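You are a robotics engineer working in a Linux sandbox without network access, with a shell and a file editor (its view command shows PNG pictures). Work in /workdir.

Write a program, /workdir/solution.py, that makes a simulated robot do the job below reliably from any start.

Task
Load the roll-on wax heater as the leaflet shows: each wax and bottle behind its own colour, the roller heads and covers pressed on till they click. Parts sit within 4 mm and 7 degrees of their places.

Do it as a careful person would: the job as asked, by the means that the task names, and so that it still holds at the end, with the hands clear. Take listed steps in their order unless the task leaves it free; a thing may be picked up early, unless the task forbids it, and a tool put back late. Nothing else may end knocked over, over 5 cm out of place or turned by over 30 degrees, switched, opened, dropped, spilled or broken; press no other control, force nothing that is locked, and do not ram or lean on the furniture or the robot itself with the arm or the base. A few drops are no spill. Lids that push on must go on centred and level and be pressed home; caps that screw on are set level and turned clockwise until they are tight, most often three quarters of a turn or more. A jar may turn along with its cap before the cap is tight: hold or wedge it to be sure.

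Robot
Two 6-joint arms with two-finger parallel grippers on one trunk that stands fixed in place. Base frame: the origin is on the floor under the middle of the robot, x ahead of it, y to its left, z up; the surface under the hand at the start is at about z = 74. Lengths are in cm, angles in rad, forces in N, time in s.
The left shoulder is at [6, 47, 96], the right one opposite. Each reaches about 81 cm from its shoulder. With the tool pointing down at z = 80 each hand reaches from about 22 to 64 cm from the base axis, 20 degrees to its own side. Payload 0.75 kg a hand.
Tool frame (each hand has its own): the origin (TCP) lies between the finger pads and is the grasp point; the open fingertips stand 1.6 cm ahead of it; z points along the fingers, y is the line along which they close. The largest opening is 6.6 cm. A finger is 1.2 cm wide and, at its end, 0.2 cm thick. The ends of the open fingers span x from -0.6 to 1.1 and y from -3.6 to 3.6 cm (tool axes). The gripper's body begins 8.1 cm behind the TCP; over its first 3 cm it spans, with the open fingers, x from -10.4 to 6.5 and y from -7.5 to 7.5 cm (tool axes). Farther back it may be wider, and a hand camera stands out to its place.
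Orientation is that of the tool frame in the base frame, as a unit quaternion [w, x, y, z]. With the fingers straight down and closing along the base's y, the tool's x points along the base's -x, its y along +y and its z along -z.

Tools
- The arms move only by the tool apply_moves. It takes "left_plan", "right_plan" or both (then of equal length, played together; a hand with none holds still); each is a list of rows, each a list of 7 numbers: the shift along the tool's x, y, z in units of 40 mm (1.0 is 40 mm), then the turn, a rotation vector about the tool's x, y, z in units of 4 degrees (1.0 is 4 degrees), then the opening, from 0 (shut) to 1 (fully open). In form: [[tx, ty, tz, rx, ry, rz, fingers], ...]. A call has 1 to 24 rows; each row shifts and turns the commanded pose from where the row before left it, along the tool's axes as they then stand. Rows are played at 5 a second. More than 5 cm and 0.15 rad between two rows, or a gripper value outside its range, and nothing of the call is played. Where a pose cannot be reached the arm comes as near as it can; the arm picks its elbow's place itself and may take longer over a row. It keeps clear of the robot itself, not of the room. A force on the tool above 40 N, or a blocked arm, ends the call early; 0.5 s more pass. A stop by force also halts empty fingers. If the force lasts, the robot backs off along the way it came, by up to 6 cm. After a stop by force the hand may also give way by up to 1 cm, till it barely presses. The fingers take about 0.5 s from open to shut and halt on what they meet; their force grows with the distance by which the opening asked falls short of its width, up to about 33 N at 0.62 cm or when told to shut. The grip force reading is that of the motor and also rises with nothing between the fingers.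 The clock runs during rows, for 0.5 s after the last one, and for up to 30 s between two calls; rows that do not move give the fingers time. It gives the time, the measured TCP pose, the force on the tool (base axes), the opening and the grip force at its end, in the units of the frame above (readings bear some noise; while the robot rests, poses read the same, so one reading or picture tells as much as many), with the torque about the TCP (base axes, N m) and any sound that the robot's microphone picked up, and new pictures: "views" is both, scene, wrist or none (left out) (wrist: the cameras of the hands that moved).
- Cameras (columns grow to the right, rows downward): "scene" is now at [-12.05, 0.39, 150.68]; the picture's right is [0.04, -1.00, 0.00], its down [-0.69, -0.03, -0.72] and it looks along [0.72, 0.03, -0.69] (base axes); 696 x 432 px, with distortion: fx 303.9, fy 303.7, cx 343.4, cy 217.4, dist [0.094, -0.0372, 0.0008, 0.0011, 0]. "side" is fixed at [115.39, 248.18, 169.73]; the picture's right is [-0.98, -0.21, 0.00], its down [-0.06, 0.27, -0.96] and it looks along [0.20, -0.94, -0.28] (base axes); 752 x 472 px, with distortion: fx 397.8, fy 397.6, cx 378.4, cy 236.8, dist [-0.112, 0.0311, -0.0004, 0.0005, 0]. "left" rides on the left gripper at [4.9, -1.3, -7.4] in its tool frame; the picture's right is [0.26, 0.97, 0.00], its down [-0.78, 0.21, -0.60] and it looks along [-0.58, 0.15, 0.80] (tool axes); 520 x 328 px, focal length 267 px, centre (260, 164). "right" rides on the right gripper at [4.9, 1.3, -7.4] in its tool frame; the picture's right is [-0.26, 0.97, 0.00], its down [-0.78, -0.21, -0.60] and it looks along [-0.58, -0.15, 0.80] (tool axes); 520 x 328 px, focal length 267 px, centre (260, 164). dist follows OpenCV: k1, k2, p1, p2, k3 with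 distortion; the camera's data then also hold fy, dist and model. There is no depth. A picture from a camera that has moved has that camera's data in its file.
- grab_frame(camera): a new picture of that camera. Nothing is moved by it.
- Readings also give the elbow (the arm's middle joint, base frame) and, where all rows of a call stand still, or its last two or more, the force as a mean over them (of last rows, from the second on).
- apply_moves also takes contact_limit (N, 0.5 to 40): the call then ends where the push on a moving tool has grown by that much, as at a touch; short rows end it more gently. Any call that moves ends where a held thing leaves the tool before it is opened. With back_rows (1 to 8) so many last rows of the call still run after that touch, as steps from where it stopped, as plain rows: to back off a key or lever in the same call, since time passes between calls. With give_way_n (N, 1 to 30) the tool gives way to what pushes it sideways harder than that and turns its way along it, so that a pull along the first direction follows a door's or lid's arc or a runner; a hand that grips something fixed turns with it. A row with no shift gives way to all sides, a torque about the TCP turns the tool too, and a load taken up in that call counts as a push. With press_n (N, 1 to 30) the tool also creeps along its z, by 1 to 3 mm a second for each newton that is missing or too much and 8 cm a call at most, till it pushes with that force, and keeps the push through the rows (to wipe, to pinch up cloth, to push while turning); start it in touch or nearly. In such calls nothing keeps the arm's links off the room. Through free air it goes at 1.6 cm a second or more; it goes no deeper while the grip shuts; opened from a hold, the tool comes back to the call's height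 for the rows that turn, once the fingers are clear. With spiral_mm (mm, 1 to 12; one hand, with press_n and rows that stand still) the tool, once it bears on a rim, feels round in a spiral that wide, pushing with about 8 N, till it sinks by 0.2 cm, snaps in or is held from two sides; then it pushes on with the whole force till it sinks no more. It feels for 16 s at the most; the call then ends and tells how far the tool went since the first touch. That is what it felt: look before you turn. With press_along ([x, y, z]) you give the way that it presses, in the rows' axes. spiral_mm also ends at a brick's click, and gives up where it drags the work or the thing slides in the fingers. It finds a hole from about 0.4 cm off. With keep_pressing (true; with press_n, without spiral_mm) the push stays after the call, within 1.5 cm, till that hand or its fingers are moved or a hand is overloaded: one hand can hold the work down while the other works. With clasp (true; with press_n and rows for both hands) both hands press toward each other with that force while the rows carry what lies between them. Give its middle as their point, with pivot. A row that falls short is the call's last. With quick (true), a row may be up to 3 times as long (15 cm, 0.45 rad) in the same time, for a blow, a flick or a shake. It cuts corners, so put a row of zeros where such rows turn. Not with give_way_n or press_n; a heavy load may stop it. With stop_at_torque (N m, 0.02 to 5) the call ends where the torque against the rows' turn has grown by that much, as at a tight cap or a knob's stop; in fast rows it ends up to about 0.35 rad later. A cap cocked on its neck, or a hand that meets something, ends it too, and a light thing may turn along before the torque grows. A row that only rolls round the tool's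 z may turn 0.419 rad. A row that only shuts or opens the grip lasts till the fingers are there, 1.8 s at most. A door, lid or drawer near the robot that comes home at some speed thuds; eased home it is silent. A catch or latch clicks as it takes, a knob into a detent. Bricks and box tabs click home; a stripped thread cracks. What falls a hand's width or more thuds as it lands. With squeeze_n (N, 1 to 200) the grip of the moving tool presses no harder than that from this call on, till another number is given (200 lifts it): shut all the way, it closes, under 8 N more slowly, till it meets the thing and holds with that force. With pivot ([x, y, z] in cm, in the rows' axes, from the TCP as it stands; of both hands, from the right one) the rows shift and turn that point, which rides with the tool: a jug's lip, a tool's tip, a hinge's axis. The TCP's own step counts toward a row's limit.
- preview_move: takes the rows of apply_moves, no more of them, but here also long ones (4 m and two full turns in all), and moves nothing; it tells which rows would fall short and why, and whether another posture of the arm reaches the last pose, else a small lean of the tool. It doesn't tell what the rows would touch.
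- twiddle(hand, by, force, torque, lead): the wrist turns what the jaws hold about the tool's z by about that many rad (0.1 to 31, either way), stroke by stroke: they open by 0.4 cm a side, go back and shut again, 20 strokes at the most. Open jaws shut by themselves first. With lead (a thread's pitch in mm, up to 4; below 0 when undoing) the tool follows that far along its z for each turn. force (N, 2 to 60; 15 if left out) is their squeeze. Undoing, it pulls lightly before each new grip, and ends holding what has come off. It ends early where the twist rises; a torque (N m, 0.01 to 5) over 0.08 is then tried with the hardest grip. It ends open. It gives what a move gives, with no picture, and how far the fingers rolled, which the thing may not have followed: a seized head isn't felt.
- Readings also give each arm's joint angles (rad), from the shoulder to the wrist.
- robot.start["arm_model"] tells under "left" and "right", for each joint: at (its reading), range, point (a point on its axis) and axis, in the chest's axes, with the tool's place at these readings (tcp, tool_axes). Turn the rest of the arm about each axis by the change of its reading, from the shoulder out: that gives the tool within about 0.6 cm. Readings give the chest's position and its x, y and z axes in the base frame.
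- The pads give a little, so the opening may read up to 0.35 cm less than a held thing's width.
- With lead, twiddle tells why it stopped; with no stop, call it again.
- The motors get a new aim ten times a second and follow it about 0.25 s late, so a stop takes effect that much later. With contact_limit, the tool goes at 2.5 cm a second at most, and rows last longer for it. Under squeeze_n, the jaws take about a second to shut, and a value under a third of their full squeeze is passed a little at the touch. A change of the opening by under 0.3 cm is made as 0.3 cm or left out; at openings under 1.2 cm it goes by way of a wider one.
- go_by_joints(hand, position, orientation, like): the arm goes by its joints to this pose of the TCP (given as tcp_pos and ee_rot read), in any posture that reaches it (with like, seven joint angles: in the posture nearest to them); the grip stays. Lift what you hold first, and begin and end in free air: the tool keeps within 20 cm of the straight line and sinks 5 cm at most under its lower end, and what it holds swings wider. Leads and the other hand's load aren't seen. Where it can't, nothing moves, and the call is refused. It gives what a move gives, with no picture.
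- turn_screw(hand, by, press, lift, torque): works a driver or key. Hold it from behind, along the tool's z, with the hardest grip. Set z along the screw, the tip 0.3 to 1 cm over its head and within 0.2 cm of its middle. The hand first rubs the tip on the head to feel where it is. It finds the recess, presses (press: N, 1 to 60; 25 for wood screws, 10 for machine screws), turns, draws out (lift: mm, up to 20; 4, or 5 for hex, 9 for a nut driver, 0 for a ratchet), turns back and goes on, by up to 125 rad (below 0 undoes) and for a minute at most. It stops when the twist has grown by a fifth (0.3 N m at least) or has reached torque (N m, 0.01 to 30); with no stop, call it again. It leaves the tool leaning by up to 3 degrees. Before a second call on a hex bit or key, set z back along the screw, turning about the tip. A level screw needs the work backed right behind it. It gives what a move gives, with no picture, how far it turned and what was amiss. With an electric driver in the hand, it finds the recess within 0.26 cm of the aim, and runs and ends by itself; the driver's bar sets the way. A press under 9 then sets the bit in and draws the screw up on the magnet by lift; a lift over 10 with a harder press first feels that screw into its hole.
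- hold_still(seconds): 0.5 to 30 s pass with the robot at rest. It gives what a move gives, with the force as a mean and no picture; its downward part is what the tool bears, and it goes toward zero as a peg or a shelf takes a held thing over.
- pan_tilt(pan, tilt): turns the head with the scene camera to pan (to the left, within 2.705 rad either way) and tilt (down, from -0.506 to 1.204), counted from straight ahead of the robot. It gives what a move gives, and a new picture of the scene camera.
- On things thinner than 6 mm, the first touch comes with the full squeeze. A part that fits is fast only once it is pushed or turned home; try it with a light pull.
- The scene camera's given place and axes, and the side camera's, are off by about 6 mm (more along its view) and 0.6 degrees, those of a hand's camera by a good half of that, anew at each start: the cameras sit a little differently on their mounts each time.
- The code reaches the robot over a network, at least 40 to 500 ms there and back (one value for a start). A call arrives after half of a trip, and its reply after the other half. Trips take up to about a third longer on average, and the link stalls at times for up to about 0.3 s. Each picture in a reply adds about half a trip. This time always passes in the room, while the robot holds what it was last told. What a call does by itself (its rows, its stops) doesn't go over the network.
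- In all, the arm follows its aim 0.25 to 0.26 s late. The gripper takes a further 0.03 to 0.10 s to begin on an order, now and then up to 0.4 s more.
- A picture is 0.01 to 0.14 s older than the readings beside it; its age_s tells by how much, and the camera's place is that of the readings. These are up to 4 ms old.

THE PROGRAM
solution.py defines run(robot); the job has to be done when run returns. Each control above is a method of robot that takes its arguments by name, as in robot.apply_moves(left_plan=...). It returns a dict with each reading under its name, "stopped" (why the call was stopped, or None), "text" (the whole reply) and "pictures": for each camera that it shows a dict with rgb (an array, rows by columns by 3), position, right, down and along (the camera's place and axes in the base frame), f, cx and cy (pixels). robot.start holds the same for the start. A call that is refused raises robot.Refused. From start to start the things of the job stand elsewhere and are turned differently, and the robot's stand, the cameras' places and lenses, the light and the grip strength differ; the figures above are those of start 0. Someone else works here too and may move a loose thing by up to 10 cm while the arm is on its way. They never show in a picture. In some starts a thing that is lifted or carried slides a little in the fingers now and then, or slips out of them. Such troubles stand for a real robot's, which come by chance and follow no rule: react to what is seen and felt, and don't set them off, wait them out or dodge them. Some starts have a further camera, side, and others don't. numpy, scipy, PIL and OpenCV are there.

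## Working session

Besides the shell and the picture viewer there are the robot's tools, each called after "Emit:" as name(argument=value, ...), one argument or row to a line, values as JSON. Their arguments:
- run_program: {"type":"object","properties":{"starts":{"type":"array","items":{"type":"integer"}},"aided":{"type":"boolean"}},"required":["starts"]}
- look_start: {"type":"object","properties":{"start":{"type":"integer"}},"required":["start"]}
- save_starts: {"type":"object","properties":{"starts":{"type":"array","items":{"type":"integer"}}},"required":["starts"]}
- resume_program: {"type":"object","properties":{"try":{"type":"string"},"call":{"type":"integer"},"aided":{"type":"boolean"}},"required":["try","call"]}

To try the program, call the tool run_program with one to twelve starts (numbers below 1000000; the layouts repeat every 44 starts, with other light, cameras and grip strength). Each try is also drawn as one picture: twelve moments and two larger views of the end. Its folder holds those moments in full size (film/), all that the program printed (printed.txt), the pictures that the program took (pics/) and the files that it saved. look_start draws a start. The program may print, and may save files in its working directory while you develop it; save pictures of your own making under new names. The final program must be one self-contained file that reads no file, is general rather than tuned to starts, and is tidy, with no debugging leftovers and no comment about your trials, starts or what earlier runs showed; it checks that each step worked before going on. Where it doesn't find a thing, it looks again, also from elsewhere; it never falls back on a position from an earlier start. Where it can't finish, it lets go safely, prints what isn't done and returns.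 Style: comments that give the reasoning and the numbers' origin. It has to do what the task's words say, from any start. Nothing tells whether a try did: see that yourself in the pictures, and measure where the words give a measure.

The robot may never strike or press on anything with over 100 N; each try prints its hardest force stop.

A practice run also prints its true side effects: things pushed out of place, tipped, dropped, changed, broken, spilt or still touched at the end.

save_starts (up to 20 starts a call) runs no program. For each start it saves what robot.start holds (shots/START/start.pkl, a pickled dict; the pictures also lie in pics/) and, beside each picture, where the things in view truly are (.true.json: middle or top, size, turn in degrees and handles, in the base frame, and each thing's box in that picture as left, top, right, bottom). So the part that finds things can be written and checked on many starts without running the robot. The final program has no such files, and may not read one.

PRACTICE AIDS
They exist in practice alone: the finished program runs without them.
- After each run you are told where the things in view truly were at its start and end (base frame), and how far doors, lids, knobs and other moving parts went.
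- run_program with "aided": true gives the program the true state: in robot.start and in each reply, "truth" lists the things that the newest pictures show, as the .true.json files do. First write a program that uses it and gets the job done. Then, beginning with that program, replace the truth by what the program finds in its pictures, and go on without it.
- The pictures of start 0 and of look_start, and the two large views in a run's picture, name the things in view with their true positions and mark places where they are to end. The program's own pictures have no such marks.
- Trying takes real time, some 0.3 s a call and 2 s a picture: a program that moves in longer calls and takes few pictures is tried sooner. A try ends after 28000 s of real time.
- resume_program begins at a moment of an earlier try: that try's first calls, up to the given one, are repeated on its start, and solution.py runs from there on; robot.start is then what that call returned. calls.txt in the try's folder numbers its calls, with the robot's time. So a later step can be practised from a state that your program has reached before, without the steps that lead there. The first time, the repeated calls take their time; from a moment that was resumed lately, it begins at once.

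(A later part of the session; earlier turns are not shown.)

```bash
cd /workdir && cat src/c_seek.py src/d_arm.py src/e_eye.py
```

```text
def attitudes(shape, step, fallen):
    """The ways that a shape can stand, or also lie, at yaws `step` degrees apart."""
    upright = [turn(EZ, yaw) for yaw in range(0, 1 if shape.round else 180, step)]
    return upright + [turn(EZ, yaw) @ R for R in shape.rests[1:] for yaw in range(0, 360, step) if fallen]


def seeds(view, shape, centre, reach, fallen):
    """Places on the table that cover all where the picture has the shape's colours."""
    shifts = grid(EX, EY, reach, 0.7)
    # Beyond the work area lie the leaflet and the floor, whose colours are those of the parts.
    shifts = shifts[np.all((centre + shifts >= AREA[0]) & (centre + shifts <= AREA[1]), axis=1)]
    scores = np.zeros(len(shifts))
    for R in attitudes(shape, 45, fallen) if len(shifts) else ():
        rows = np.c_[shape.resting(R, centre).carry(shape.spots[:, :3]), shape.spots[:, 3], np.ones(len(shape.spots))]
        scores = np.maximum(scores, look_up(view, view.colour_maps, rows, shifts))
    places = []
    while len(places) < 20 and scores.max(initial=0) > 0.35:
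        best = shifts[np.argmax(scores)]
        places.append(centre + best)
        scores[np.linalg.norm(shifts - best, axis=1) < 3] = 0
    return places


def seek(view, shape, poses, reach, screens=(), spread=sigmas(0.7, 8, 1.0, 0.1), tries=1):
    """The best of these poses of a shape, shifted level by up to `reach`: a fitted, rated body."""
    guesses = [Body(shape, pose, spread) for pose in poses]
    distance = np.linalg.norm(guesses[0].middle - view.camera.p)
    small = view.reduced(distance)
    shifts = grid(EX, EY, reach, 1.5 * distance / small.focal[0])
    for body in guesses:
        edges, colours = scan(small, [body], [body, *screens], shifts, least=0.4)
        best = np.argmax(edges + 0.6 * colours)
        body.pose = body.prior = body.pose.shifted(shifts[best])
        body.score = edges[best] + 0.6 * colours[best]
    guesses = sorted(guesses, key=lambda b: -b.score)[:tries]
    for body in guesses:
        still = copy.copy(view)
        still.prior, still.spread = view.frame, sigmas(0.01, 0.01, 0.01, 0.01)
        fit([still], [body], screens, (2.5, 1.6, 1.0) if small.width == view.width else (4, 2.5, 1.6, 1.0))
        rate(view, body, screens)
    return max(guesses, key=lambda b: b.score)


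def examine(views, shape, place, screens):
    """The best pose near a place for a part that may have fallen over; `real` if it is there.

    Where no attitude of rest fits, it may be propped on something: the best is then jostled."""
    loose, chance = sigmas(5, 8, 1.0, 0.5), np.random.default_rng(0)

    def judged(pose):
        body, trials = Body(shape, pose, loose), [copy.copy(view) for view in views]
        for trial in trials:
            lock(trial, [body], screens, reach=1.5, rolls=[0], tries=1)
        fit(trials, [body], screens, (3, 2, 1.3, 1))
        ratings = []
        for trial in trials:
            rate(trial, body, screens)
            ratings.append((body.edges, body.colours))
        body.edges, body.colours = np.mean(ratings, 0)
        # The rim of a tray or the leaflet's print can bring these two shares up to 1.0 together.
        body.real = body.support + body.edges > 1.04 and body.shown > 50 and body.colours > 0.3
        return body

    best = max((judged(seek(view, shape, [shape.resting(turn(EZ, yaw) @ R, place) for yaw in range(0, 360, 15)],
                            3.5, screens, loose, 3).pose) for view in views for R in shape.rests), key=merit)
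    for _ in range(12):
        if best.real or best.colours < 0.5:
            break
        poses = [shape.resting(turn(chance.normal(size=3), chance.uniform(0, 50)) @ best.pose.R,
                               np.r_[best.middle[:2], place[2] + chance.uniform(0, 0.8)]) for _ in range(30)]
        best = max([best] + [judged(seek(view, shape, poses, 2.5, screens, loose, 3).pose) for view in views], key=merit)
    return best


def refind(view, bodies, screens, spread, reach=2.5, tries=6):
    """Fits standing bodies, whose places are some cm off together, and a view that leans by degrees.

    From above, a part is a nest of like rectangles that a fit easily mistakes for each other. So
    it starts from several guesses, and that one wins whose edges are there most and missed least."""
    start, guesses = view.frame, []
    distance = min(np.linalg.norm(b.middle - view.camera.p) for b in bodies)
    shifts = grid(EX, EY, reach, 1.5 * distance / view.reduced(distance).focal[0])
    for lean, yaw in itertools.product(((0, 0), (3, 0), (-3, 0), (0, 3), (0, -3)), (0, 3.5, -3.5)):
        view.frame = start.moved(np.r_[np.radians([*lean, yaw]), 0, 0, 0])
        edges, colours = scan(view.reduced(distance), bodies, [*bodies, *screens], shifts, least=0.4)
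        best = np.argmax(edges + 0.3 * colours)
        guesses.append((edges[best] + 0.3 * colours[best], view.frame, shifts[best]))
    results = []
    for _, view.frame, shift in sorted(guesses, key=lambda g: -g[0])[:tries]:
        seen = [Body(b.shape, b.pose.shifted(shift), spread) for b in bodies]
        fit([view], seen, screens, (5, 3.5, 2.3, 1.5, 1))
        results.append((sum(map(merit, seen)), view.frame, seen))
    _, view.frame, seen = max(results, key=lambda r: r[0])
    for _ in range(2):
        for k, body in enumerate(seen):
            if body.support < 0.75:
                poses = [Pose(body.pose.p, turn(EZ, yaw) @ body.pose.R) for yaw in (0, -5, 5)]
                again = seek(view, body.shape, poses, 1.5, [*seen[:k], *seen[k + 1:], *screens])
                again.spread = spread
                seen[k] = max(body, again, key=merit)
        fit([view], seen, screens, (2.3, 1.5, 1, 0.8))
    for k, body in enumerate(seen):
        rate(view, body, [*seen[:k], *seen[k + 1:], *screens])
        # From straight above little of a part's colour shows; where it is expected, its edges will do.
        body.real |= body.support > 0.68 and body.edges > 0.38 and body.shown > 30
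    return seen


def rate(view, body, screens):
    """Leaves on a fitted body a score, and `real`: whether both its edges and colours are there."""
    small = view.reduced(np.linalg.norm(body.middle - view.camera.p))
    body.edges, body.colours = (s[0] for s in scan(small, [body], [body, *screens], np.zeros((1, 3))))
    # A corner of a thing matches by chance more easily than the whole of it.
    body.score = (body.edges + 0.5 * body.colours) * body.shown / (body.shown + 12)
    body.real = body.score > 0.45 and body.edges > 0.25 and body.colours > 0.3
    return body.real


def detect(view, shapes, centre, reach, known=(), fallen=False):
    """All things of these shapes that stand, or also lie, within reach of a place; best first.

    What mostly shares its pixels, or its ground, with a better or known thing is a part of that."""
    kept, taken = [], np.zeros_like(view.free, np.uint8)
    for body in known:
        taken |= view.patch(body.corners)

    def best_at(shape, place):
        poses = [shape.resting(R, np.r_[place[:2], centre[2]]) for R in attitudes(shape, 15, fallen)]
        return seek(view, shape, poses, 2.8, [*known, *kept], tries=3 if fallen else 1)

    found = [best_at(shape, place) for shape in shapes for place in seeds(view, shape, centre, reach, fallen)]
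    for body in sorted(found, key=lambda b: -b.score):
        if body.score < 0.35 or any(clash(body, other) for other in [*kept, *known]):
            continue
        if (view.patch(body.corners) & taken).any():
            # The things found since may hide a part of this one.
            body = best_at(body.shape, body.middle)
        own = view.patch(body.corners) * view.free
        if body.real and (own & taken).sum() < 0.7 * own.sum() \
                and not any(clash(body, other) for other in [*kept, *known]):
            kept.append(body)
            taken |= own
    return kept


def clash(a, b):
    """Whether two resting bodies are nearer than real things can be, give or take a centimetre."""
    outlines = [cv2.convexHull(np.float32(x.corners[:, :2])) for x in (a, b)]
    return cv2.intersectConvexConvex(*outlines)[0] > min(map(cv2.contourArea, outlines)) / 4 \
        or np.linalg.norm((a.middle - b.middle)[:2]) < (a.shape.size[1] + b.shape.size[1]) / 2 + 0.6


# -------------------------------------------------------------------- arms
DOWN = np.diag([-1.0, 1.0, -1.0])
WIDEST = 6.6


class Trouble(Exception):
    """A step did not go as it should."""


class Contact(Trouble):
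    """A move was ended by the force on the tool."""


class Arm:
    """One arm. Poses given to it are true ones; it allows for the errors of its readings.

    Joints, in rad: waist, upper arm from the vertical, bend of the elbow, forearm roll, wrist
    pitch, tool roll. The last three meet in one point, so the joints follow in closed form."""
    # The ranges of robot.start["arm_model"] with a margin. Below 25 degrees of bend the elbow is
    # too near its full stretch, and below 20 degrees of pitch the two rolls fall in line.
    LOWEST = np.radians([-120, -60, 25, -165, 20, -168])
    HIGHEST = np.radians([120, 78, 150, 165, 122, 168])
    # Friction holds each joint this far short of its command (rad, going down and going up),
    # and the motors give way by this stiffness (N cm per rad). Both are read off the readings.
    LAG = np.array([[-2, -14, -7, -3, -3, -4], [2, 7, 6, 3, 4, 4]]) / 1000
    STIFFNESS = np.array([60, 240, 220, 25, 110, 10]) * 100.0
    # The longest step of a row (cm, rad): within the limits of apply_moves, and gentle to a load.
    STRIDE, SWING = 3.0, 0.12

    def __init__(self, robot, name):
        self.robot, self.name = robot, name
        self.side = 1 if name == "left" else -1
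        model = robot.start["arm_model"][name]
        points = np.array(model["point"] + [model["tcp"]]) + robot.start["chest position"]
        self.shoulder = points[1]
        self.upper, self.fore, self.hand = np.linalg.norm(np.diff(points[[1, 3, 5, 7]], axis=0), axis=1)
        self.note(robot.start)
        self.command = self.aim = self.read
        self.fingers, self.clicked = 1.0, False
        self.lag, self.trim, self.trimmed = np.zeros(6), np.zeros(6), 0
        self.error = (np.zeros(3), np.eye(3))
        self.errors = [(self.joints(self.read), self.error)]

    def note(self, reply):
        w, x, y, z = reply[self.name + "_ee_rot"]
        self.read = Pose(reply[self.name + "_tcp_pos"], Rotation.from_quat([x, y, z, w]).as_matrix())
        self.width = reply[self.name + "_opening"]
        self.force = np.array(reply[self.name + "_force"], float)

    def wrist(self, pose):
        return pose.p - self.hand * pose.R[:, 2]

    def joints(self, pose):
        way = self.wrist(pose) - self.shoulder
        span = np.linalg.norm(way)
        waist, slope = np.arctan2(way[1], way[0]), np.arccos(way[2] / span)
        upper, fore = (slope + s * np.arccos(min((a * a + span * span - b * b) / (2 * a * span), 1))
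                       for s, a, b in ((-1, self.upper, self.fore), (1, self.fore, self.upper)))
        wrist = Rotation.from_euler("ZY", [waist, fore]).inv() * Rotation.from_matrix(pose.R)
        return np.r_[waist, upper, fore - upper, wrist.as_euler("ZYZ")]

    def forward(self, q):
        """The tool's pose at these joints, and how its twist follows from their changes."""
        upper, fore = Rotation.from_euler("ZY", [[q[0], q[1]], [q[0], q[1] + q[2]]]).as_matrix()
        R = fore @ Rotation.from_euler("ZYZ", q[3:]).as_matrix()
        elbow = self.shoulder + self.upper * upper[:, 2]
        wrist = elbow + self.fore * fore[:, 2]
        tool = Pose(wrist + self.hand * R[:, 2], R)
        axes = np.array([EZ, upper[:, 1], upper[:, 1], fore[:, 2], fore @ (-np.sin(q[3]), np.cos(q[3]), 0), R[:, 2]])
        levers = tool.p - np.array([self.shoulder, self.shoulder, elbow, wrist, wrist, wrist])
        return tool, np.c_[axes, np.cross(axes, levers)].T

    def leeway(self, pose):
        """How many degrees are left at this true pose to the joint that is nearest to its limit."""
        q = self.joints(self.as_read(pose))
        return np.degrees(np.minimum(q - self.LOWEST, self.HIGHEST - q).min())

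    def reaches(self, pose, spare=0.0):
        return self.leeway(pose) > spare

    def recalled(self, pose):
        """The readings' error (shift, turn in tool axes) as seen in the likest posture; newer wins."""
        q = self.joints(pose)
        ages = np.arange(len(self.errors))[::-1]
        gaps = [np.linalg.norm(q - known) for known, _ in self.errors] + 0.15 * ages / (ages + 5.0)
        return self.errors[np.argmin(gaps)][1]

    def learn(self, view):
        """Keeps the error of the readings that a fitted picture of this hand shows."""
        self.error = (view.frame.p - view.read.p, view.read.R.T @ view.frame.R)
        self.errors.append((self.joints(view.read), self.error))

    def as_true(self, pose):
        return Pose(pose.p + self.error[0], pose.R @ self.error[1])

    def as_read(self, pose, error=None):
        shift, twist = error or self.error
        return Pose(pose.p - shift, pose.R @ twist.T)

    @property
    def pose(self):
        return self.as_true(self.read)

    def between(self, a, b, stride):
        """Poses from a to b. The wrist goes straight, which keeps it within reach; the tool turns
        as it would by even steps of the joints, which keeps those within their ranges."""
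        qa, qb, wa, wb = self.joints(a), self.joints(b), self.wrist(a), self.wrist(b)
        turning = np.linalg.norm(b.twist_from(a)[:3]) > 0.5 or np.abs(qb - qa).max() > 2.5
        for count in range(1, 200):
            poses = [a]
            for s in np.arange(1, count + 1) / count:
                R = self.forward(qa + s * (qb - qa))[0].R if turning else a.moved(s * b.twist_from(a)).R
                poses.append(Pose(wa + s * (wb - wa) + self.hand * R[:, 2], R))
            steps = np.array([n.twist_from(m) for m, n in zip(poses, poses[1:])])
            if np.all(np.linalg.norm(steps.reshape(-1, 2, 3), axis=2) <= (self.SWING, stride)):
                return poses[1:]

    def play(self, commands, still=0, **options):
        """Commands these poses row by row and rests for `still` rows. Gives the last reply."""
        path = [self.command, *commands]
        path += path[-1:] * still
        rows = [[*map(float, np.r_[step.p, np.degrees(rotvec(step.R))] / 4), float(self.fingers)]
                for step in (a.inverse() * b for a, b in itertools.pairwise(path))]
        self.command, views = path[-1], options.pop("views", "none")
        for first in range(0, len(rows), 24):
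            reply = self.robot.apply_moves(**{self.name + "_plan": rows[first:first + 24]}, **options,
                                           views=views if first + 24 >= len(rows) else "none")
            self.note(reply)
            self.clicked |= any(word in str(reply.get("heard")) for word in ("snap", "click"))
            if reply["stopped"] or "out of reach" in reply["text"]:
                why = reply["stopped"] or "out of reach"
                # A call that ends early leaves the command where the tool is, or level with it on its way.
                self.command = self.aim = self.read
                row = re.search(r"row (\d+).*on the row's line", why)
                if row and commands:
                    last = min(first + int(row[1]), len(commands))
                    way = unit(path[last].p - path[last - 1].p)
                    self.command = path[last].shifted(way * (way @ (self.read.p - path[last].p)))
                raise (Contact if "force" in why else Trouble)(f"the {self.name} arm: {why.split(';')[0]}")
        return reply

    def catch_up(self):
        """In free air the tool rests within 1.5 cm and 2.5 degrees of its aim. If it is farther off,
        a stop has left the command elsewhere than was thought."""
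        miss = self.read.twist_from(self.aim)
        if np.linalg.norm(miss[:3]) > np.radians(2.5) or np.linalg.norm(miss[3:]) > 1.5:
            self.command, self.aim = self.command.moved(miss), self.read

    def lead(self, start, aim, push=(0, 0, 0)):
        """The command that brings the tool from `start` to `aim` against the joints' friction,
        and there pushes with the force `push` (N, base axes).

        A joint with less than one step of its encoder to go (1.5 mrad) keeps its present lead."""
        q = self.joints(aim)
        way = q - self.joints(start)
        self.lag = np.select([way < -0.0015, way > 0.0015], self.LAG, self.lag)
        give = self.forward(q)[1][3:].T @ push / self.STIFFNESS
        return self.forward(q + self.lag + give)[0].moved(self.trim)

    def go(self, *poses, stride=STRIDE, push=(0, 0, 0), **options):
        """Moves through these true poses, to within a few millimetres."""
        aims = [self.as_read(pose) for pose in poses]
        if not all(self.reaches(pose, -4) for pose in poses):
            raise Trouble(f"a pose is beyond the {self.name} arm's reach")
        if np.linalg.norm(aims[-1].p - self.read.p) > 15:
            self.trim, self.trimmed = np.zeros(6), 0
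        commands = [self.command]
        for aim in aims:
            start = ([self.aim] + self.between(self.aim, aim, stride))[-2]
            commands += self.between(commands[-1], self.lead(start, aim, push), stride)
            self.aim = aim
        return self.play(commands[1:], still=1, **options)

    def meets(self, *poses, **options):
        """Moves like `go`; gives whether a force ended the move."""
        try:
            self.go(*poses, **options)
        except Contact:
            return True
        return False

    def run_up(self, pose, heading):
        """Poses by which every joint comes to `pose` from the side that it leaves behind when the
        tool goes on along `heading`. So its friction and its play act alike each time."""
        q = self.joints(pose)
        onward = np.r_[np.sign(self.joints(pose.shifted(heading)) - q)[:5], 1]
        back = self.forward(q - onward * (0.004, 0.016, 0.012, 0.005, 0.006, 0.025))[0]
        return back, back, pose

    def settle(self, pose, heading, **options):
        """Comes to a pose in free air, and trims away the mean of the misses so far.

        Each call ends about 1 mm and 0.3 degrees off by chance, so a later miss counts for less."""
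        reply = self.go(*self.run_up(pose, heading), stride=1.0, **options)
        self.trim = self.trim + self.aim.twist_from(self.read) / (self.trimmed + 1.3)
        self.trimmed = min(self.trimmed + 1, 2)
        return reply

    def steady(self, pose):
        """Settles twice from above at a new place, where earlier misses count for little."""
        self.trimmed = 0
        for _ in range(2):
            self.settle(pose, -EZ)

    def feel_round(self):
        """Presses down and lets the robot's spiral search take the held part from a rim into its hole."""
        # A search that has found the hole ends as a stop.
        with suppress(Trouble):
            self.play([], still=2, press_n=9, spiral_mm=4, press_along=list(map(float, -self.pose.R[2])))
            # One that runs out of time leaves the command aside, where it has last led the tool.
            aside = self.read.twist_from(self.aim) * (1, 1, 1, 1, 1, 0)
            self.command, self.aim = self.command.moved(aside), self.aim.moved(aside)

    def pulled_in(self, pose):
        """The pose, shifted level toward the shoulder as far as the arm's length asks."""
        for _ in range(40):
            if self.joints(self.as_read(pose))[2] > self.LOWEST[2] + 0.05:
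                break
            pose = pose.shifted(0.5 * unit((self.shoulder - self.wrist(pose)) * (1, 1, 0)))
        return pose

    def grip(self, width, **options):
        """Sets the opening (cm) and waits for the fingers."""
        self.fingers = np.clip(width / WIDEST, 0, 1)
        return self.play([], still=3, **options)


# ------------------------------------------------------------------- hands
class Hand(Arm):
    """An arm with its camera and with what it holds (`hold` is that part's pose in the tool)."""
    FOREARM = block_shape((7, 7, 33))

    def __init__(self, robot, name):
        super().__init__(robot, name)
        self.mount = self.held = self.hold = self.across = None

    @property
    def grips(self):
        """Whether the opening is the width `across` the part; the pads give by up to 0.35 cm."""
        return -0.5 < self.width - self.across < 0.25 and self.width < WIDEST - 0.1

    def calibrate(self, picture):
        """Finds how the camera really sits on the hand, from the outline of the open fingers."""
        view = View(picture, self.read, sigmas(0.4, 0.4, 0.35, 0.5))
        view.prior, view.mount, results = view.mount, Pose(), []
        fingers = Body(finger_outline(), Pose())
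        # The camera is 9 cm from the fingers: 3 mm along its view shift each of them by 3 pixels.
        for depth in np.linspace(-1.2, 1.2, 9):
            view.frame = view.prior.shifted(depth * view.prior.R[:, 2])
            lock(view, [fingers], reach=1.2, rolls=[0])
            fit([view], [fingers], blurs=(2, 1.3, 0.8))
            results.append((fingers.support, view.frame))
        self.mount = max(results, key=lambda r: r[0])[1]

    def view(self, reply=None):
        """The hand camera's picture in a reply, or a new one."""
        picture = (reply or self.robot.grab_frame(camera=self.name))["pictures"][self.name]
        # The readings are off by degrees, but they place the TCP to 2 or 3 mm.
        view = View(picture, self.read, sigmas(3, 3, 0.25, 0.25))
        view.mount, view.watching = self.mount, False
        view.frame, view.prior = self.pose, Pose(self.read.p, self.pose.R)
        covered = sum(view.patch(view.frame.carry([c for z in (1.7, -5) for c in finger_corners(self.width, side, z)]))
                      for side in (-1, 1))
        view.free = cv2.dilate(covered, np.ones((7, 7), np.uint8)) == 0
        return view

    def aimed(self, target, azimuth, elevation, distance, below=0):
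        """The pose whose camera looks at the target toward this azimuth, from this far above.

        The target then lies `below` degrees from the picture's middle, away from the fingers."""
        ray = turn(EZ, azimuth) @ turn(EY, elevation) @ EX
        # The camera's axis is tipped 36 degrees from the tool's z. It sits to one side: a nearly
        # level ray passes midway between the fingers if it is turned by 9 degrees.
        aside = 9 * self.side * (elevation < 50)
        R = turn(EZ, azimuth - aside) @ turn(EY, elevation - below - 54) @ DOWN
        return Pose(target - distance * ray - R @ self.mount.p, R)

    def bodies(self, pose=None, width=None):
        """The gripper, the forearm and what is held, as they stand now or would at this pose."""
        pose = pose or self.pose
        q = self.joints(pose)
        fore = Rotation.from_euler("ZY", [q[0], q[1] + q[2]]).as_matrix()
        bodies = [Body(gripper_shape(round(width or self.width, 1)), pose),
                  Body(self.FOREARM, Pose(self.wrist(pose) - self.fore * fore[:, 2], fore))]
        return bodies + ([Body(self.held.shape, pose * self.hold)] if self.held else [])
```

```bash
cd /workdir && cat src/f_table.py src/h_dock.py src/j_job.py
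```

```text
# ------------------------------------------------------------------ the table
class Kind:
    """A kind of part. Heights count from its foot.

    tips: how far down the fingertips come. They take it across its thickness, and stay above
    what receives it.
    rest: how high it sits on what receives it. entry: how far above that it first meets it.
    over: how far above that it is clear of all that it has to pass on the way."""

    def __init__(self, name, shape, tips, rest, entry, over=0, clicks=False):
        self.name, self.shape, self.tips, self.rest = name, shape, tips, rest
        self.entry, self.over, self.clicks, self.thickness = entry, max(over, entry), clicks, shape.size[1]
        # The fingers thicken outward, so among neighbours they open by no more than 9 mm a side.
        self.opening = self.thickness + 1.8
        self.yaws = range(0, 360, 30 if shape.round else 180)

    @lru_cache(maxsize=None)
    def grip(self, yaw, tilt, tip=0):
        """The tool in the part's frame: tilted about the line of closing, tipped across it."""
        R = turn(EZ, yaw) @ turn(EX, tip) @ turn(EY, tilt) @ DOWN
        return Pose((0, 0, self.tips - fingertip(turn(EY, tilt) @ DOWN)[2]), R)


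class Seat:
    """A place in or on a receiver: the dock, or the part in the seat `below`.

    It is filled only once that seat is, and the one that it shuts in (`after`)."""

    def __init__(self, name, kind, below=None, at=(0, 0), after=None):
        self.name, self.kind, self.below, self.after = name, kind, below, after or below
        self.offset, self.part, self.done = Pose((*at, kind.rest)), None, False
        self.foot = self.offset.p + (below.foot if below else 0)
        # Of the work on it: the hand, its turn at the seat, and the other hand's poses for watching.
        self.hand = self.attitude = self.posts = None


def leaflet():
    """All seats in the leaflet's order. Within a step, the parts nearer in their tray come first."""
    piece = Kind("hand piece", piece_shape(), 5.0, PLATE, RIM - PLATE)
    head = Kind("roller head", head_shape(), 0.3, 9.8, 1.0, clicks=True)
    cover = Kind("cover", cover_shape(), 3.0, 7.8, 0.7, over=5.4, clicks=True)
    pieces = {wax: Seat(f"{wax} hand piece", piece, at=SOCKETS[wax]) for wax in WAXES}
    cartridges = {wax: Seat(f"{wax} cartridge", Kind("cartridge", cartridge_shape(wax), 8.4, FLOOR, 8.5 - FLOOR),
                            pieces[wax]) for wax in ("aloe", "honey", "rose")}
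    heads = {wax: Seat(f"{wax} roller head", head, cartridges[wax]) for wax in WAXES[::-1]}
    covers = [Seat(f"{wax} cover", cover, pieces[wax], after=heads[wax]) for wax in WAXES[::-1]]
    bottles = [Seat(f"{colour} bottle", Kind("bottle", bottle_shape(colour), 4.2, PLATE, RIM - PLATE), at=at)
               for colour, at in RINGS.items()]
    return [*pieces.values(), *cartridges.values(), *heads.values(), *covers, *bottles]


class Table:
    """What stands where, and the ways of the hands through it."""
    # The robot's own plinth, as measured in the pictures, and the height of the trays' rims.
    PLINTH = Body(block_shape((8, 130, 9.3)), Pose((13, 0, TABLE)))
    RIMS = TABLE + 1.2

    def __init__(self, robot):
        self.robot = robot
        self.hands = [Hand(robot, name) for name in ("left", "right")]
        for hand in self.hands:
            hand.calibrate(robot.start["pictures"][hand.name])
        self.seats, self.loose, self.dock, self.aisle = leaflet(), [], None, 0
        self.failures = []

    def other(self, hand):
        return self.hands[hand is self.hands[0]]

    @property
    def loaded(self):
        """The dock and the parts on it."""
        return ([self.dock] if self.dock else []) + [seat.part for seat in self.seats if seat.part]

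    def things(self, *without):
        return [body for body in self.loaded + self.loose if body not in without]

    def place_of(self, seat):
        return (seat.below.part if seat.below else self.dock).pose * seat.offset

    def room(self, hand, pose, others=None):
        """How far a hand at this pose is from all things and from the other hand, or from `others`."""
        own = hand.bodies(pose)
        others = self.other(hand).bodies() if others is None else others
        lowest = min(body.pose.carry(body.shape.hull)[:, 2].min() for body in own)
        return gap(own, [*self.things(), self.PLINTH, *others], min(lowest - self.RIMS, 5))

    def raised(self, hand, pose, room, way=EZ, others=()):
        """The pose, moved along `way` till the hand has this much room."""
        for height in np.arange(0, 22, 0.5):
            higher = hand.pulled_in(pose.shifted(height * way))
            if self.room(hand, higher, others) >= room:
                break
        return higher

    def travel(self, hand, goal, **options):
        """Brings a hand to a pose in free air, by the least detour that keeps 2.5 cm from everything.

        A detour goes up, or to the hand's own side, which is away from the other hand."""
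        hand.catch_up()
        hand.error = hand.recalled(goal)
        start, goal = hand.as_true(hand.aim), hand.pulled_in(goal)
        least = min(2.5, self.room(hand, start) - 0.2, self.room(hand, goal) - 0.2)
        routes = []
        for rise, aside in [(None, 0), *sorted(itertools.product((0, 3, 6, 10, 15), (0, 4, 9)), key=sum)]:
            route = [goal]
            if rise is not None:
                top = max(start.p[2], goal.p[2]) + rise
                route[:0] = [hand.pulled_in(pose.shifted((0, aside * hand.side, top - pose.p[2]))) for pose in (start, goal)]
            if not all(hand.reaches(pose, -3) for pose in route):
                continue
            spare = 0
            for pose in (pose for a, b in zip([start] + route, route) for pose in hand.between(a, b, 2.5)):
                # Only the first and last 4 cm may be as tight as the ends are.
                at_end = min(np.linalg.norm(pose.p - end.p) for end in (start, goal)) < 4
                spare = min(spare, self.room(hand, pose) - (least if at_end else 2.5))
                if spare < -1.2:
                    break
            routes.append((spare, route))
            if spare == 0:
                break
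        spare, route = max(routes, key=lambda r: r[0], default=(-np.inf, None))
        if spare < -1.2:
            raise Trouble(f"the {hand.name} hand has no free way")
        return hand.go(*route, **options)

    def carry(self, hand, goal):
        """Travels with a part, which is kept low till 14 cm from the goal so that it cannot fall far.

        The way has a centimetre more of room than others, for the arm's sag under the load."""
        hand.catch_up()
        steps = [hand.as_true(hand.aim)]
        for pose in hand.between(steps[0], goal, 2.5):
            pose = self.raised(hand, pose.shifted((steps[-1].p[2] - pose.p[2]) * EZ), 3.5)
            if np.linalg.norm((pose.p - goal.p)[:2]) < 14 or not hand.reaches(pose) or self.room(hand, pose) < 3.5:
                break
            rise = pose.p[2] - steps[-1].p[2]
            steps += [steps[-1].shifted(rise * EZ), pose] if rise > 0.7 else [pose]
        if steps[1:]:
            hand.go(*steps[1:])
        self.travel(hand, goal)

    def park(self, hand):
        """Beside its own shoulder a hand is out of the other's way and of the head camera's view."""
        place = Pose((24, 52 * hand.side, 100), DOWN)
        if np.linalg.norm(hand.pose.p - place.p) > 3:
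            self.travel(hand, place)


class Docker(Surveyor):
    """Brings the dock to where both arms reach all of it from above, its labels toward the robot."""
    HOME = standing(28, 0, TABLE, -90)

    def dock_way(self, straight):
        """Poses 2 cm or 8 degrees apart: `straight` cm toward the robot, on to the middle between
        the trays' near ends, where there is room to turn, round, and home."""
        here = self.dock.pose
        x, y = here.p[:2]
        stops = [(x, y, here.yaw)]
        yaw = here.yaw + wrap(self.HOME.yaw - here.yaw)
        if x > 32:
            stops += [(max(x - straight, min(41, x)), y, here.yaw), (min(41, x), self.aisle, here.yaw),
                      (min(41, x), self.aisle, yaw), (28, self.aisle, yaw)]
        stops = np.array(stops + [(*self.HOME.p[:2], yaw)])
        way = [here]
        for a, b in zip(stops, stops[1:]):
            count = int(np.linalg.norm((b - a) / (2, 2, 8)) + 0.9)
            way += [standing(*stop[:2], TABLE, stop[2]) for stop in np.linspace(a, b, count + 1)[1:]]
        return way

    def dock_plan(self, hands):
        """The hand and the grip on a socket that leave the least of the way: (hand, grip, poses).

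        Turning the dock by an outer socket would pry the fingers open, so those only tow it."""
        options = []
        for straight, hand, wax, yaw, tilt, tip in itertools.product(
                (0, 9), hands, WAXES, (0, 180), (0, -12, 12, -24, 24, -35, 35), (0, -8, 8)):
            grip = Pose((*SOCKETS[wax], RIM + 0.2 + 0.006 * abs(tilt)),
                        turn(EZ, yaw) @ turn(EX, tip) @ turn(EY, tilt) @ DOWN)
            # Tilted far toward its long side, the gripper would come down on the dock.
            if grip.R[2, 0] > 0.45 or not hand.reaches(self.dock.pose * grip, 5):
                continue
            way, poses = self.dock_way(straight), []
            for pose in way:
                tool = pose * grip
                if not hand.reaches(tool, 5) or gap(hand.bodies(tool), [*self.loose, self.PLINTH], 1.5) < 1.5 \
                        or poses and np.abs(hand.joints(tool) - hand.joints(poses[-1] * grip)).max() > 0.6 \
                        or wax != "rose" and (len(poses) > 6 or abs(wrap(pose.yaw - way[0].yaw)) > 1):
                    break
                poses.append(pose)
            if len(poses) > min(2, len(way) - 1):
                cost = len(way) - len(poses) + 0.05 * abs(tilt) + 0.4 * abs(tip) + 0.3 * straight + 2 * (wax != "rose")
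                options.append((cost, hand, grip, poses))
        if not options:
            raise Trouble("the dock is out of reach")
        return min(options, key=lambda o: o[0])[1:]

    def sight_dock(self, hand, reply):
        """Whether this hand's picture shows the dock where it is thought to be; refines both."""
        view = hand.view(reply)
        if lock(view, self.loaded, self.loose, reach=3.5) < 0.5:
            return False
        seen = Body(self.dock.shape, self.dock.pose, sigmas(0.05, 1.0, 1.2, 0.03))
        fit([view], [seen], self.things(self.dock), (1.6, 1, 0.8))
        self.move_load(seen.pose)
        hand.learn(view)
        return True

    def locate_dock(self):
        """The head camera places the dock to a centimetre; a hand above it does so to 3 mm."""
        for hand in (hand for hand in self.hands if not hand.held):
            self.park(self.other(hand))
            hand.fingers = 1
            above = self.dock.pose * Pose((-11 * hand.side, 0, RIM + 4), turn(EZ, 90 - 90 * hand.side) @ DOWN)
            if self.sight_dock(hand, self.travel(hand, self.raised(hand, above, 3), views="wrist")):
                return
        raise Trouble("the hands do not see the dock")

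    def slide_dock(self):
        """The dock is heavier than a hand's payload, so it is slid, with a part of its weight lifted."""
        for _ in range(8):
            miss = self.HOME.twist_from(self.dock.pose)
            if np.linalg.norm(miss[3:5]) < 2 and abs(miss[2]) < np.radians(6):
                return self.locate_dock()
            hand, grip, _ = self.dock_plan(self.hands)
            self.park(self.other(hand))
            above = self.raised(hand, (self.dock.pose * grip).shifted(10 * EZ), 3)
            try:
                if self.sight_dock(hand, self.travel(hand, above, views="wrist")):
                    self.drag_dock(hand)
            except Trouble as trouble:
                print(trouble)
            self.find_dock()
        raise Trouble("the dock could not be brought within reach")

    def drag_dock(self, hand):
        _, grip, way = self.dock_plan([hand])
        way = [way[0].inverse() * pose for pose in way]
        above = self.raised(hand, (self.dock.pose * grip).shifted(4.5 * EZ), 2.0)
        if not self.sight_dock(hand, self.travel(hand, above, views="wrist")):
            return
        # The socket is 4.92 cm across: the open fingers clear it by 8 mm a side.
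        way = [self.dock.pose * pose for pose in way]
        hand.settle(hand.pulled_in((way[0] * grip).shifted(2.5 * EZ)), -EZ)
        try:
            hand.go(way[0] * grip, stride=1.0)
            hand.grip(0, squeeze_n=200)
            if abs(hand.width - 4.9) > 0.45:
                raise Trouble("the fingers missed the dock's socket")
            # The closing fingers have squared the hand. A command 1.8 cm higher lifts some 10 N.
            grip = Pose(grip.p, (way[0].inverse() * hand.pose).R)
            way = way[:1] + list(itertools.takewhile(lambda pose: hand.reaches(pose * grip, -2), way[1:]))
            lift = 1.0 if grip.p[0] else 1.8
            hand.go(*[(pose * grip).shifted(lift * EZ) for pose in way], stride=1.5)
            hand.go(way[-1] * grip, stride=0.6)
        finally:
            hand.grip(WIDEST)
            left = hand.pose * grip.inverse()
            self.move_load(standing(*left.p[:2], TABLE, left.yaw))
            hand.go(hand.pulled_in(hand.pose.shifted(7 * EZ)))


class Job(Loader):
    """Works through the leaflet, and begins a step afresh when it goes wrong."""

    def withdraw(self, hand, seat):
        """Gets a hand clear, straight up, and takes note if it has lost its part."""
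        part = hand.held
        if part and not hand.grips:
            hand.held, part.pose = None, hand.pose * hand.hold
            if seat and np.linalg.norm((part.pose.p - self.place_of(seat).p)[:2]) < 1 and seat.hand is hand:
                seat.part, part.pose = part, Pose(self.place_of(seat).p, part.pose.R)
            else:
                part.pose, part.astray = standing(*part.pose.p[:2], TABLE, part.pose.yaw), True
                self.loose.append(part)
        if not hand.held and hand.fingers < 1:
            hand.grip(min(hand.width + 1.8, WIDEST))
        if self.room(hand, hand.pose, ()) < 2.5:
            hand.go(self.raised(hand, hand.pose, 3), stride=1.5)

    def regroup(self, seat, attempt):
        """Clears the hands. Where trouble lasts, finds the dock anew and gives up the present grip."""
        for hand in self.hands:
            self.withdraw(hand, seat)
        if attempt > 1:
            self.find_dock()
            if any(seat.part for seat in self.seats) or any(hand.held for hand in self.hands):
                self.locate_dock()
            else:
                self.slide_dock()
        for hand in self.hands:
            if hand.held and (attempt % 2 or (hand.pose * hand.hold).lean > 45):
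                self.set_down(hand)

    def fill(self, seat):
        """Gets a seat filled in seven tries at the most, and leaves both hands empty."""
        for attempt in range(7):
            with self.reported(seat.name):
                if attempt:
                    self.regroup(seat, attempt)
                if not seat.part:
                    hand = next((hand for hand in self.hands if hand.held), None) or self.take(seat)
                    if hand is None:
                        return print(f"{seat.name}: no such part is in sight and within reach")
                    self.put(hand, seat)
                return self.secure(seat)
        self.let_go(seat)

    def let_go(self, seat=None):
        for hand in self.hands:
            with self.reported(f"letting go with the {hand.name} hand"):
                self.withdraw(hand, seat)
                if hand.held:
                    self.set_down(hand)

    def prepare(self):
        """Finds everything, and brings the dock within reach. Gives whether that worked."""
        for _ in range(3):
            with self.reported("dock"):
                self.let_go()
                self.find_dock()
                if not self.loose:
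                    self.survey()
                self.slide_dock()
                return True
        return False

    @contextmanager
    def reported(self, step):
        """Ends a step that goes wrong, and says why."""
        try:
            yield
        except (Trouble, self.robot.Refused) as trouble:
            print(f"{step}: {trouble}")


def run(robot):
    job = Job(robot)
    if job.prepare():
        # A part that was hemmed in may be free once the others are gone, hence a second round.
        for seat in 2 * job.seats:
            if not seat.done and (seat.after is None or seat.after.done):
                job.fill(seat)
    job.let_go()
    for hand in job.hands:
        with job.reported(f"clearing the {hand.name} hand"):
            job.park(hand)
    left = [seat.name for seat in job.seats if not seat.done]
    print("Not done: " + ", ".join(left) + "." if left else "The wax heater is loaded.")
```

```bash
cd /workdir && cat src/h_take.py
```

```text
class Grip:
    """How a hand is to take a part: the tool's pose in the part's frame, and the part's width there.

    The fingers open by `spare` a side. `hold` is the part's pose in the tool once they have shut."""

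    def __init__(self, hand, tool, width, spare=0.9, hold=None):
        self.hand, self.tool, self.width = hand, tool, width
        self.opening, self.hold = min(width + 2 * spare, WIDEST), hold or tool.inverse()

    def like(self, other):
        """Whether the two close along the same line of the part, the same way round."""
        return other is None or self.hold.R[1] @ other.hold.R[1] > 0.99


class Taker(Docker):
    """Picks parts up, and stands those on the table that cannot go to their seats as they are."""
    TILTS = (0, -10, 10, -18, 18, -25, 25, -32, 32)

    def setting(self, hand, seat, hold, spare=12):
        """How to turn a part that is held like this on its seat: (cost, its pose there), or None.

        The readings' error in that posture may not be known yet, hence the `spare` degrees."""
        place, options = self.place_of(seat), []
        for yaw in seat.kind.yaws:
            pose = place * standing(0, 0, 0, yaw)
            tool = pose * hold.inverse()
            if all(hand.reaches(tool.shifted(height * EZ), spare) for height in (0, max(seat.kind.entry + 3, seat.kind.over + 2))):
                beside = [body for body in self.loaded if not (seat.below and body is seat.below.part)]
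                room = gap(hand.bodies(tool, seat.kind.opening)[:2], [*beside, self.PLINTH], 2.0)
                if room > 0.5:
                    # The gripper's long side is best turned away from the other hand, which watches.
                    options.append((8 * (2 - room) + 2 * abs(hand.joints(tool)[5]) + 2 * hand.side * tool.R[1, 0], pose))
        return min(options, key=lambda o: o[0], default=None)

    def elbow_room(self, part, grip):
        """How far, up to 1 cm, the hand stays from other things as it comes in for this grip.

        The arm refuses to come within a centimetre of the robot's plinth, so that counts as nearer."""
        tool = part.pose * grip.tool
        way = [grip.hand.bodies(tool.shifted(-back * tool.R[:, 2]), grip.opening) for back in (0, 3, 7)]
        return min(gap(way[0] + way[1], self.things(part), 1), gap(sum(way, []), [self.PLINTH], 2) - 1)

    def qualms(self, hand, tool):
        """The cost of a grip for each time that one within 3 cm and 12 degrees of it has failed."""
        misses = [tool.twist_from(pose) for other, pose in self.failures if other is hand]
        return 20 * sum(np.linalg.norm(m[3:]) < 3 and np.linalg.norm(m[:3]) < np.radians(12) for m in misses)

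    def plan(self, seat, part, before=None):
        """The plainest grip in which a hand can bring a standing part to the seat, or None.

        A tilt about the line of closing brings the wrist nearer at no cost. A tip across that
        line tips the part as the fingers shut, so it is kept for what is out of reach otherwise."""
        kind, options, best = seat.kind, [], (np.inf, None)
        tips = [0] if kind.shape.round else [0, -6, 6, -12, 12, -17, 17, -22, 22, -27, 27]
        for hand, yaw, tilt, tip in itertools.product([before.hand] if before else self.hands, kind.yaws, self.TILTS, tips):
            grip = Grip(hand, kind.grip(yaw, tilt, tip), kind.thickness, hold=kind.grip(yaw, tilt).inverse())
            tool = part.pose * grip.tool
            if part.pose.lean < 12 and grip.like(before) and hand.reaches(tool, 5):
                cost = abs(tilt) + 1.5 * abs(tip) + 2 * abs(hand.joints(tool)[5])
                options.append((cost + self.qualms(hand, tool), grip))
        for cost, grip in sorted(options, key=lambda o: o[0]):
            if cost > best[0]:
                break
            room = self.elbow_room(part, grip)
            setting = room > 0.3 and self.setting(grip.hand, seat, grip.hold)
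            if setting and cost + setting[0] + 30 * (1 - room) < best[0]:
                best = (cost + setting[0] + 30 * (1 - room), grip)
        return best[1]

    @staticmethod
    def turns_left(shape, R):
        """How many quarter turns about a line of closing a part in this attitude is from standing."""
        if abs(R[2, 2]) > 0.7:
            return 0 if R[2, 2] > 0 else 2
        return 1 if shape.size[np.argmin(np.abs(R[2, :2]))] < WIDEST - 0.5 else 1.9

    def headroom(self, tool):
        """How far the gripper's body, which begins 8.1 cm behind the TCP, is above the trays' rims."""
        points = gripper_shape(WIDEST).hull
        return tool.carry(points[points[:, 2] < -8])[:, 2].min() - self.RIMS

    def benches(self, hand):
        """Bare table: in the 40 cm wide aisle that the dock came from, and nearer than the trays."""
        return [np.array([x, y, TABLE]) for x, y in (
            (42, self.aisle + 13 * hand.side), (42, self.aisle), (29, 29 * hand.side), (29, 39 * hand.side))]

    def awkwardness(self, part, pose):
        """What it would cost to stand a part up from this pose, coming from over its top end.

        The gripper can lean 36 degrees with its long side down, and 57 with its camera down."""
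        if pose.lean < 45:
            return 0
        # A cover on its broad side has to go by way of its narrow one, so it is rolled instead.
        end = 0 if part.shape.clear and abs(pose.R[2, 1]) > 0.7 else 2
        heading, cost = turn(EZ, np.degrees(np.arctan2(*pose.R[1::-1, end]))), 0
        for R in (turn(EY, 36) @ DOWN, turn(EY, 57) @ turn(EZ, 180) @ DOWN):
            tool = Pose(Body(part.shape, pose).middle, heading @ R)
            cost += min([2 * max(20 - hand.leeway(tool), 0) for hand in self.hands if hand.reaches(tool, 4)
                         and gap(hand.bodies(tool, WIDEST)[:2], self.things(part), 2) == 2], default=60)
        return cost

    def landing(self, hand, part, hold):
        """Where to put down a part that is held like this: (cost, its pose there), or None.

        A squat part need not be turned all the way: from 28 degrees it falls upright by itself."""
        shape, options, best = part.shape, [], (np.inf, None)
        leaning = [turn(EX, lean) for lean in (-28, 28) if shape.size[2] < 1.3 * shape.size[1]]
        for R in (R @ turn(EZ, end) for R in shape.rests + leaning for end in range(0, 360, 90 if shape.round else 180)):
            tool = shape.resting(R, self.HOME.p) * hold.inverse()
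            tilt, headroom = 180 - tool.lean, self.headroom(tool)
            if abs(tool.R[2, 1]) > 0.26 or tilt > 92 or headroom < 0.3:
                continue
            cost = 150 * self.turns_left(shape, R) + 30 * (0.7 < R[2, 2] < 0.99) + tilt ** 2 / 200 + 10 * max(2 - headroom, 0)
            for (rank, bench), yaw in itertools.product(enumerate(self.benches(hand)), range(0, 360, 30)):
                pose = shape.resting(turn(EZ, yaw) @ R, bench)
                leeway = min(hand.leeway((pose * hold.inverse()).shifted(height * EZ)) for height in (0, 6))
                # A standing part gains nothing by coming back to where it was.
                idle = part.pose.lean < 30 and np.linalg.norm(bench - part.pose.p) < 6
                if leeway > 3:
                    options.append((cost + 4 * rank + 2 * max(20 - leeway, 0) + 40 * idle, pose))
        for cost, pose in sorted(options, key=lambda o: o[0]):
            if cost >= best[0]:
                break
            cost += self.awkwardness(part, pose)
            if cost < best[0] and gap([Body(shape, pose)], self.things(part), 3.5) == 3.5 \
                    and gap(hand.bodies(pose * hold.inverse(), WIDEST)[:2], [*self.things(part), self.PLINTH], 2) == 2:
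                best = (cost, pose)
        return best[1] and best

    @staticmethod
    def grasps(part, axis, R):
        """Where a tool that is turned like this in a part's frame can shut along one of its axes:
        (cost, width, TCP). Among close neighbours it comes less far down, or takes it near an end."""
        shape = part.shape
        length, shoulder = shape.size[0], shape.blocks[0, 5]
        if shape.size[axis] > WIDEST - 0.6:
            # A hand piece is too long for the fingers, but the collar on its shoulders is not.
            # Their last 1.4 cm come down beside it, up against the shoulders.
            lead = min(R[2] @ corner for z in (1.7, 0.3) for corner in finger_corners(0, 1, z))
            point = (0, 0.5 * part.pose.R[2, 1] - R[1] @ (0.35, 0, 1.7), shoulder - lead)
            return [(40 + 40 * max(R[2, 2], -0.4), (length + 5.8) / 2, point)] if not shape.clear and R[2, 2] < 0.15 else []
        points = [(0, (0, 0, shoulder / 2)), (2, (0, 0, 0.8 * shoulder)), (12, (0, 0, shoulder - 0.4))]
        if part.pose.lean < 30 and not shape.round:
            points += [(cost + 10, (x, 0, z)) for cost, (_, _, z) in points for x in (0.9 - length / 2, length / 2 - 0.9)]
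        return [(cost, shape.size[axis], np.where(np.arange(3) == axis, shape.size[2] / 2 * EZ, point) - R @ (0.35, 0, 1.1))
                for cost, point in points]

    def plan_move(self, part, before=None):
        """The grip that brings a part to a bench nearest to standing, however it lies; or None."""
        shape, options, tried, best = part.shape, [], set(), (np.inf, None)
        for axis, sign, tilt in itertools.product(range(2 + shape.clear), (1, -1), range(-60, 61, 6)):
            closing = sign * part.pose.R[:, axis]
            if abs(closing[2]) > 0.5:
                continue
            ahead = turn(closing, tilt) @ unit(closing * closing[2] - EZ)
            R = np.c_[np.cross(closing, ahead), closing, ahead]
            for cost, width, point in self.grasps(part, axis, part.pose.R.T @ R):
                tool = Pose(part.pose.carry(point), R)
                tool = tool.shifted(max(TABLE + 0.5 - (tool.p + fingertip(R, width + 1))[2], 0) * EZ)
                for hand, spare in itertools.product([before.hand] if before else self.hands, (0.9, 0.45)):
                    grip = Grip(hand, part.pose.inverse() * tool, width, spare)
                    if grip.like(before) and all(hand.reaches(tool.shifted(-back * ahead), 1 if before else 4) for back in (0, 5)):
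                        options.append((cost + tilt ** 2 / 170 + 50 * (width + 1.6 - grip.opening) + 2 * self.qualms(hand, tool), grip))
        for cost, grip in sorted(options, key=lambda o: o[0]):
            # No single turn gains more than a quarter.
            if cost + 150 * np.ceil(max(self.turns_left(shape, part.pose.R) - 1, 0)) > best[0]:
                break
            # Of the grips that differ only in where they take hold, the plainest that has room will do.
            key = (grip.hand, *grip.tool.R.round(2).flat)
            room = key not in tried and self.headroom(part.pose * grip.tool) > 0.3 and self.elbow_room(part, grip)
            if room > 0.1 and (before or grip.hand.reaches(self.lookout(part, grip))):
                tried.add(key)
                landing = self.landing(grip.hand, part, grip.hold)
                if landing and cost + landing[0] + 30 * (1 - room) < best[0]:
                    best = (cost + landing[0] + 30 * (1 - room), grip)
        return best[1]

    @staticmethod
    def way_back(tool, top):
        """The shift back along the tool's axis that brings the fingertips to the height `top`."""
        return (top - (tool.p + fingertip(tool.R))[2]) / abs(tool.R[2, 2]) * -tool.R[:, 2]

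    def lookout(self, part, grip):
        """The first look at a part is from above all loose things, in case one has been moved."""
        tool = part.pose * grip.tool
        way = self.way_back(tool, max(TRAY + 13, part.corners[:, 2].max() + 2.5))
        return self.raised(grip.hand, tool.shifted(way * min(1, 14 / np.linalg.norm(way))), 2.5)

    def seize(self, part, grip, plan):
        """Picks a part up. `plan` renews the grip for what its camera shows."""
        hand, tool = grip.hand, part.pose * grip.tool
        if gap(hand.bodies(tool), self.other(hand).bodies(), 8) < 8:
            self.park(self.other(hand))
        hand.fingers = 1
        self.confirm(hand, self.travel(hand, self.lookout(part, grip), views="wrist"), part)
        for attempt in range(5):
            grip = plan(grip)
            if grip is None:
                raise Trouble("the part is out of reach or hemmed in")
            # The next ones are from where the fingertips are 1 cm above its top.
            tool = part.pose * grip.tool
            way = self.way_back(tool, part.corners[:, 2].max() + 1)
            self.confirm(hand, hand.settle(tool.shifted(way), tool.R[:, 2], views="wrist"), part)
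            tool = part.pose * grip.tool
            miss = tool.shifted(way).twist_from(hand.pose)
            if np.linalg.norm(miss[3:]) < min(0.7, 0.2 + (grip.opening - grip.width) / 3 + 0.1 * attempt) \
                    and np.linalg.norm(miss[:3]) < np.radians(3 + attempt) and hand.reaches(tool, -2):
                break
        else:
            raise Trouble("the hand did not come to rest over the part")
        hand.fingers, hand.across, hand.hold = grip.opening / WIDEST, grip.width, grip.hold
        # Near the table a fingertip may come down on a tray's rim; it is then deep enough.
        if hand.meets(tool.shifted(0.7 * way), tool, stride=1.0, contact_limit=14) and hand.pose.p[2] > tool.p[2] + 0.9:
            raise Trouble("the fingers met something on their way down")
        tip = abs((grip.hold * grip.tool).R[2, 1])
        if tip > 0.01:
            # Shutting lightly, the hand follows the part's top as it tips about its foot.
            hand.fingers = 0
            foot = part.pose.p + (grip.width / 2 * tip + 0.1) * EZ
            hand.go(Pose(foot - tool.R @ hand.hold.p, tool.R), stride=0.5, squeeze_n=4)
        hand.grip(0, squeeze_n=200)
        if not hand.grips:
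            part.astray = True
            raise Trouble(f"the fingers missed the part (opening {hand.width:.1f} cm)")
        self.loose.remove(part)
        hand.held = part
        hand.go(self.raised(hand, hand.pose, 2.5), stride=1.5)
        self.check_grip(hand)

    def check_grip(self, hand):
        if not hand.grips:
            raise Trouble(f"the part has left the fingers (opening {hand.width:.1f} cm)")

    def set_down(self, hand):
        """Puts the held part on a bench, upright if the grip allows; it is then to be looked at anew."""
        part = hand.held
        landing = self.landing(hand, part, hand.hold)
        if landing is None:
            raise Trouble("there is no place to put the part down")

        def tool(height):
            return landing[1].shifted(height * EZ) * hand.hold.inverse()

        self.park(self.other(hand))
        self.carry(hand, self.raised(hand, tool(0), 2.5))
        self.check_grip(hand)
        hand.settle(tool(1.5), -EZ)
        hand.meets(tool(-0.6), stride=0.5, contact_limit=8)
        hand.grip(WIDEST)
        hand.held, part.pose, part.astray = None, landing[1], True
        self.loose.append(part)
        hand.go(self.raised(hand, hand.pulled_in(hand.pose.shifted(-3 * hand.pose.R[:, 2] + EZ)), 2.5), stride=1.0)

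    def take(self, seat):
        """Picks up a part for this seat and gives the hand, or None if none is to be had.

        A part that has fallen or is hemmed in, or else a neighbour of it, is first moved to a bench."""
        for _ in range(6):
            self.find_strays(seat.kind.shape)
            parts = sorted((body for body in self.loose if body.shape is seat.kind.shape), key=lambda b: b.pose.p[0])
            # One that lies askew in the seat has to go first.
            parts = [body for body in parts if np.linalg.norm((body.middle - self.place_of(seat).p)[:2]) < 3] or parts
            neighbours = [body for body in self.loose if body not in parts and gap([body], parts, 3) < 3]
            ways = [(part, partial(self.plan, seat, part), True) for part in parts] \
                + [(part, partial(self.plan_move, part), False) for part in parts + neighbours]
            for part, plan, ready in ways:
                if grip := plan():
                    break
            else:
                return None
            tool = part.pose * grip.tool
            try:
                self.seize(part, grip, plan)
            except Trouble:
                self.failures.append((grip.hand, tool))
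                raise
            if ready:
                return grip.hand
            self.set_down(grip.hand)
        return None
```

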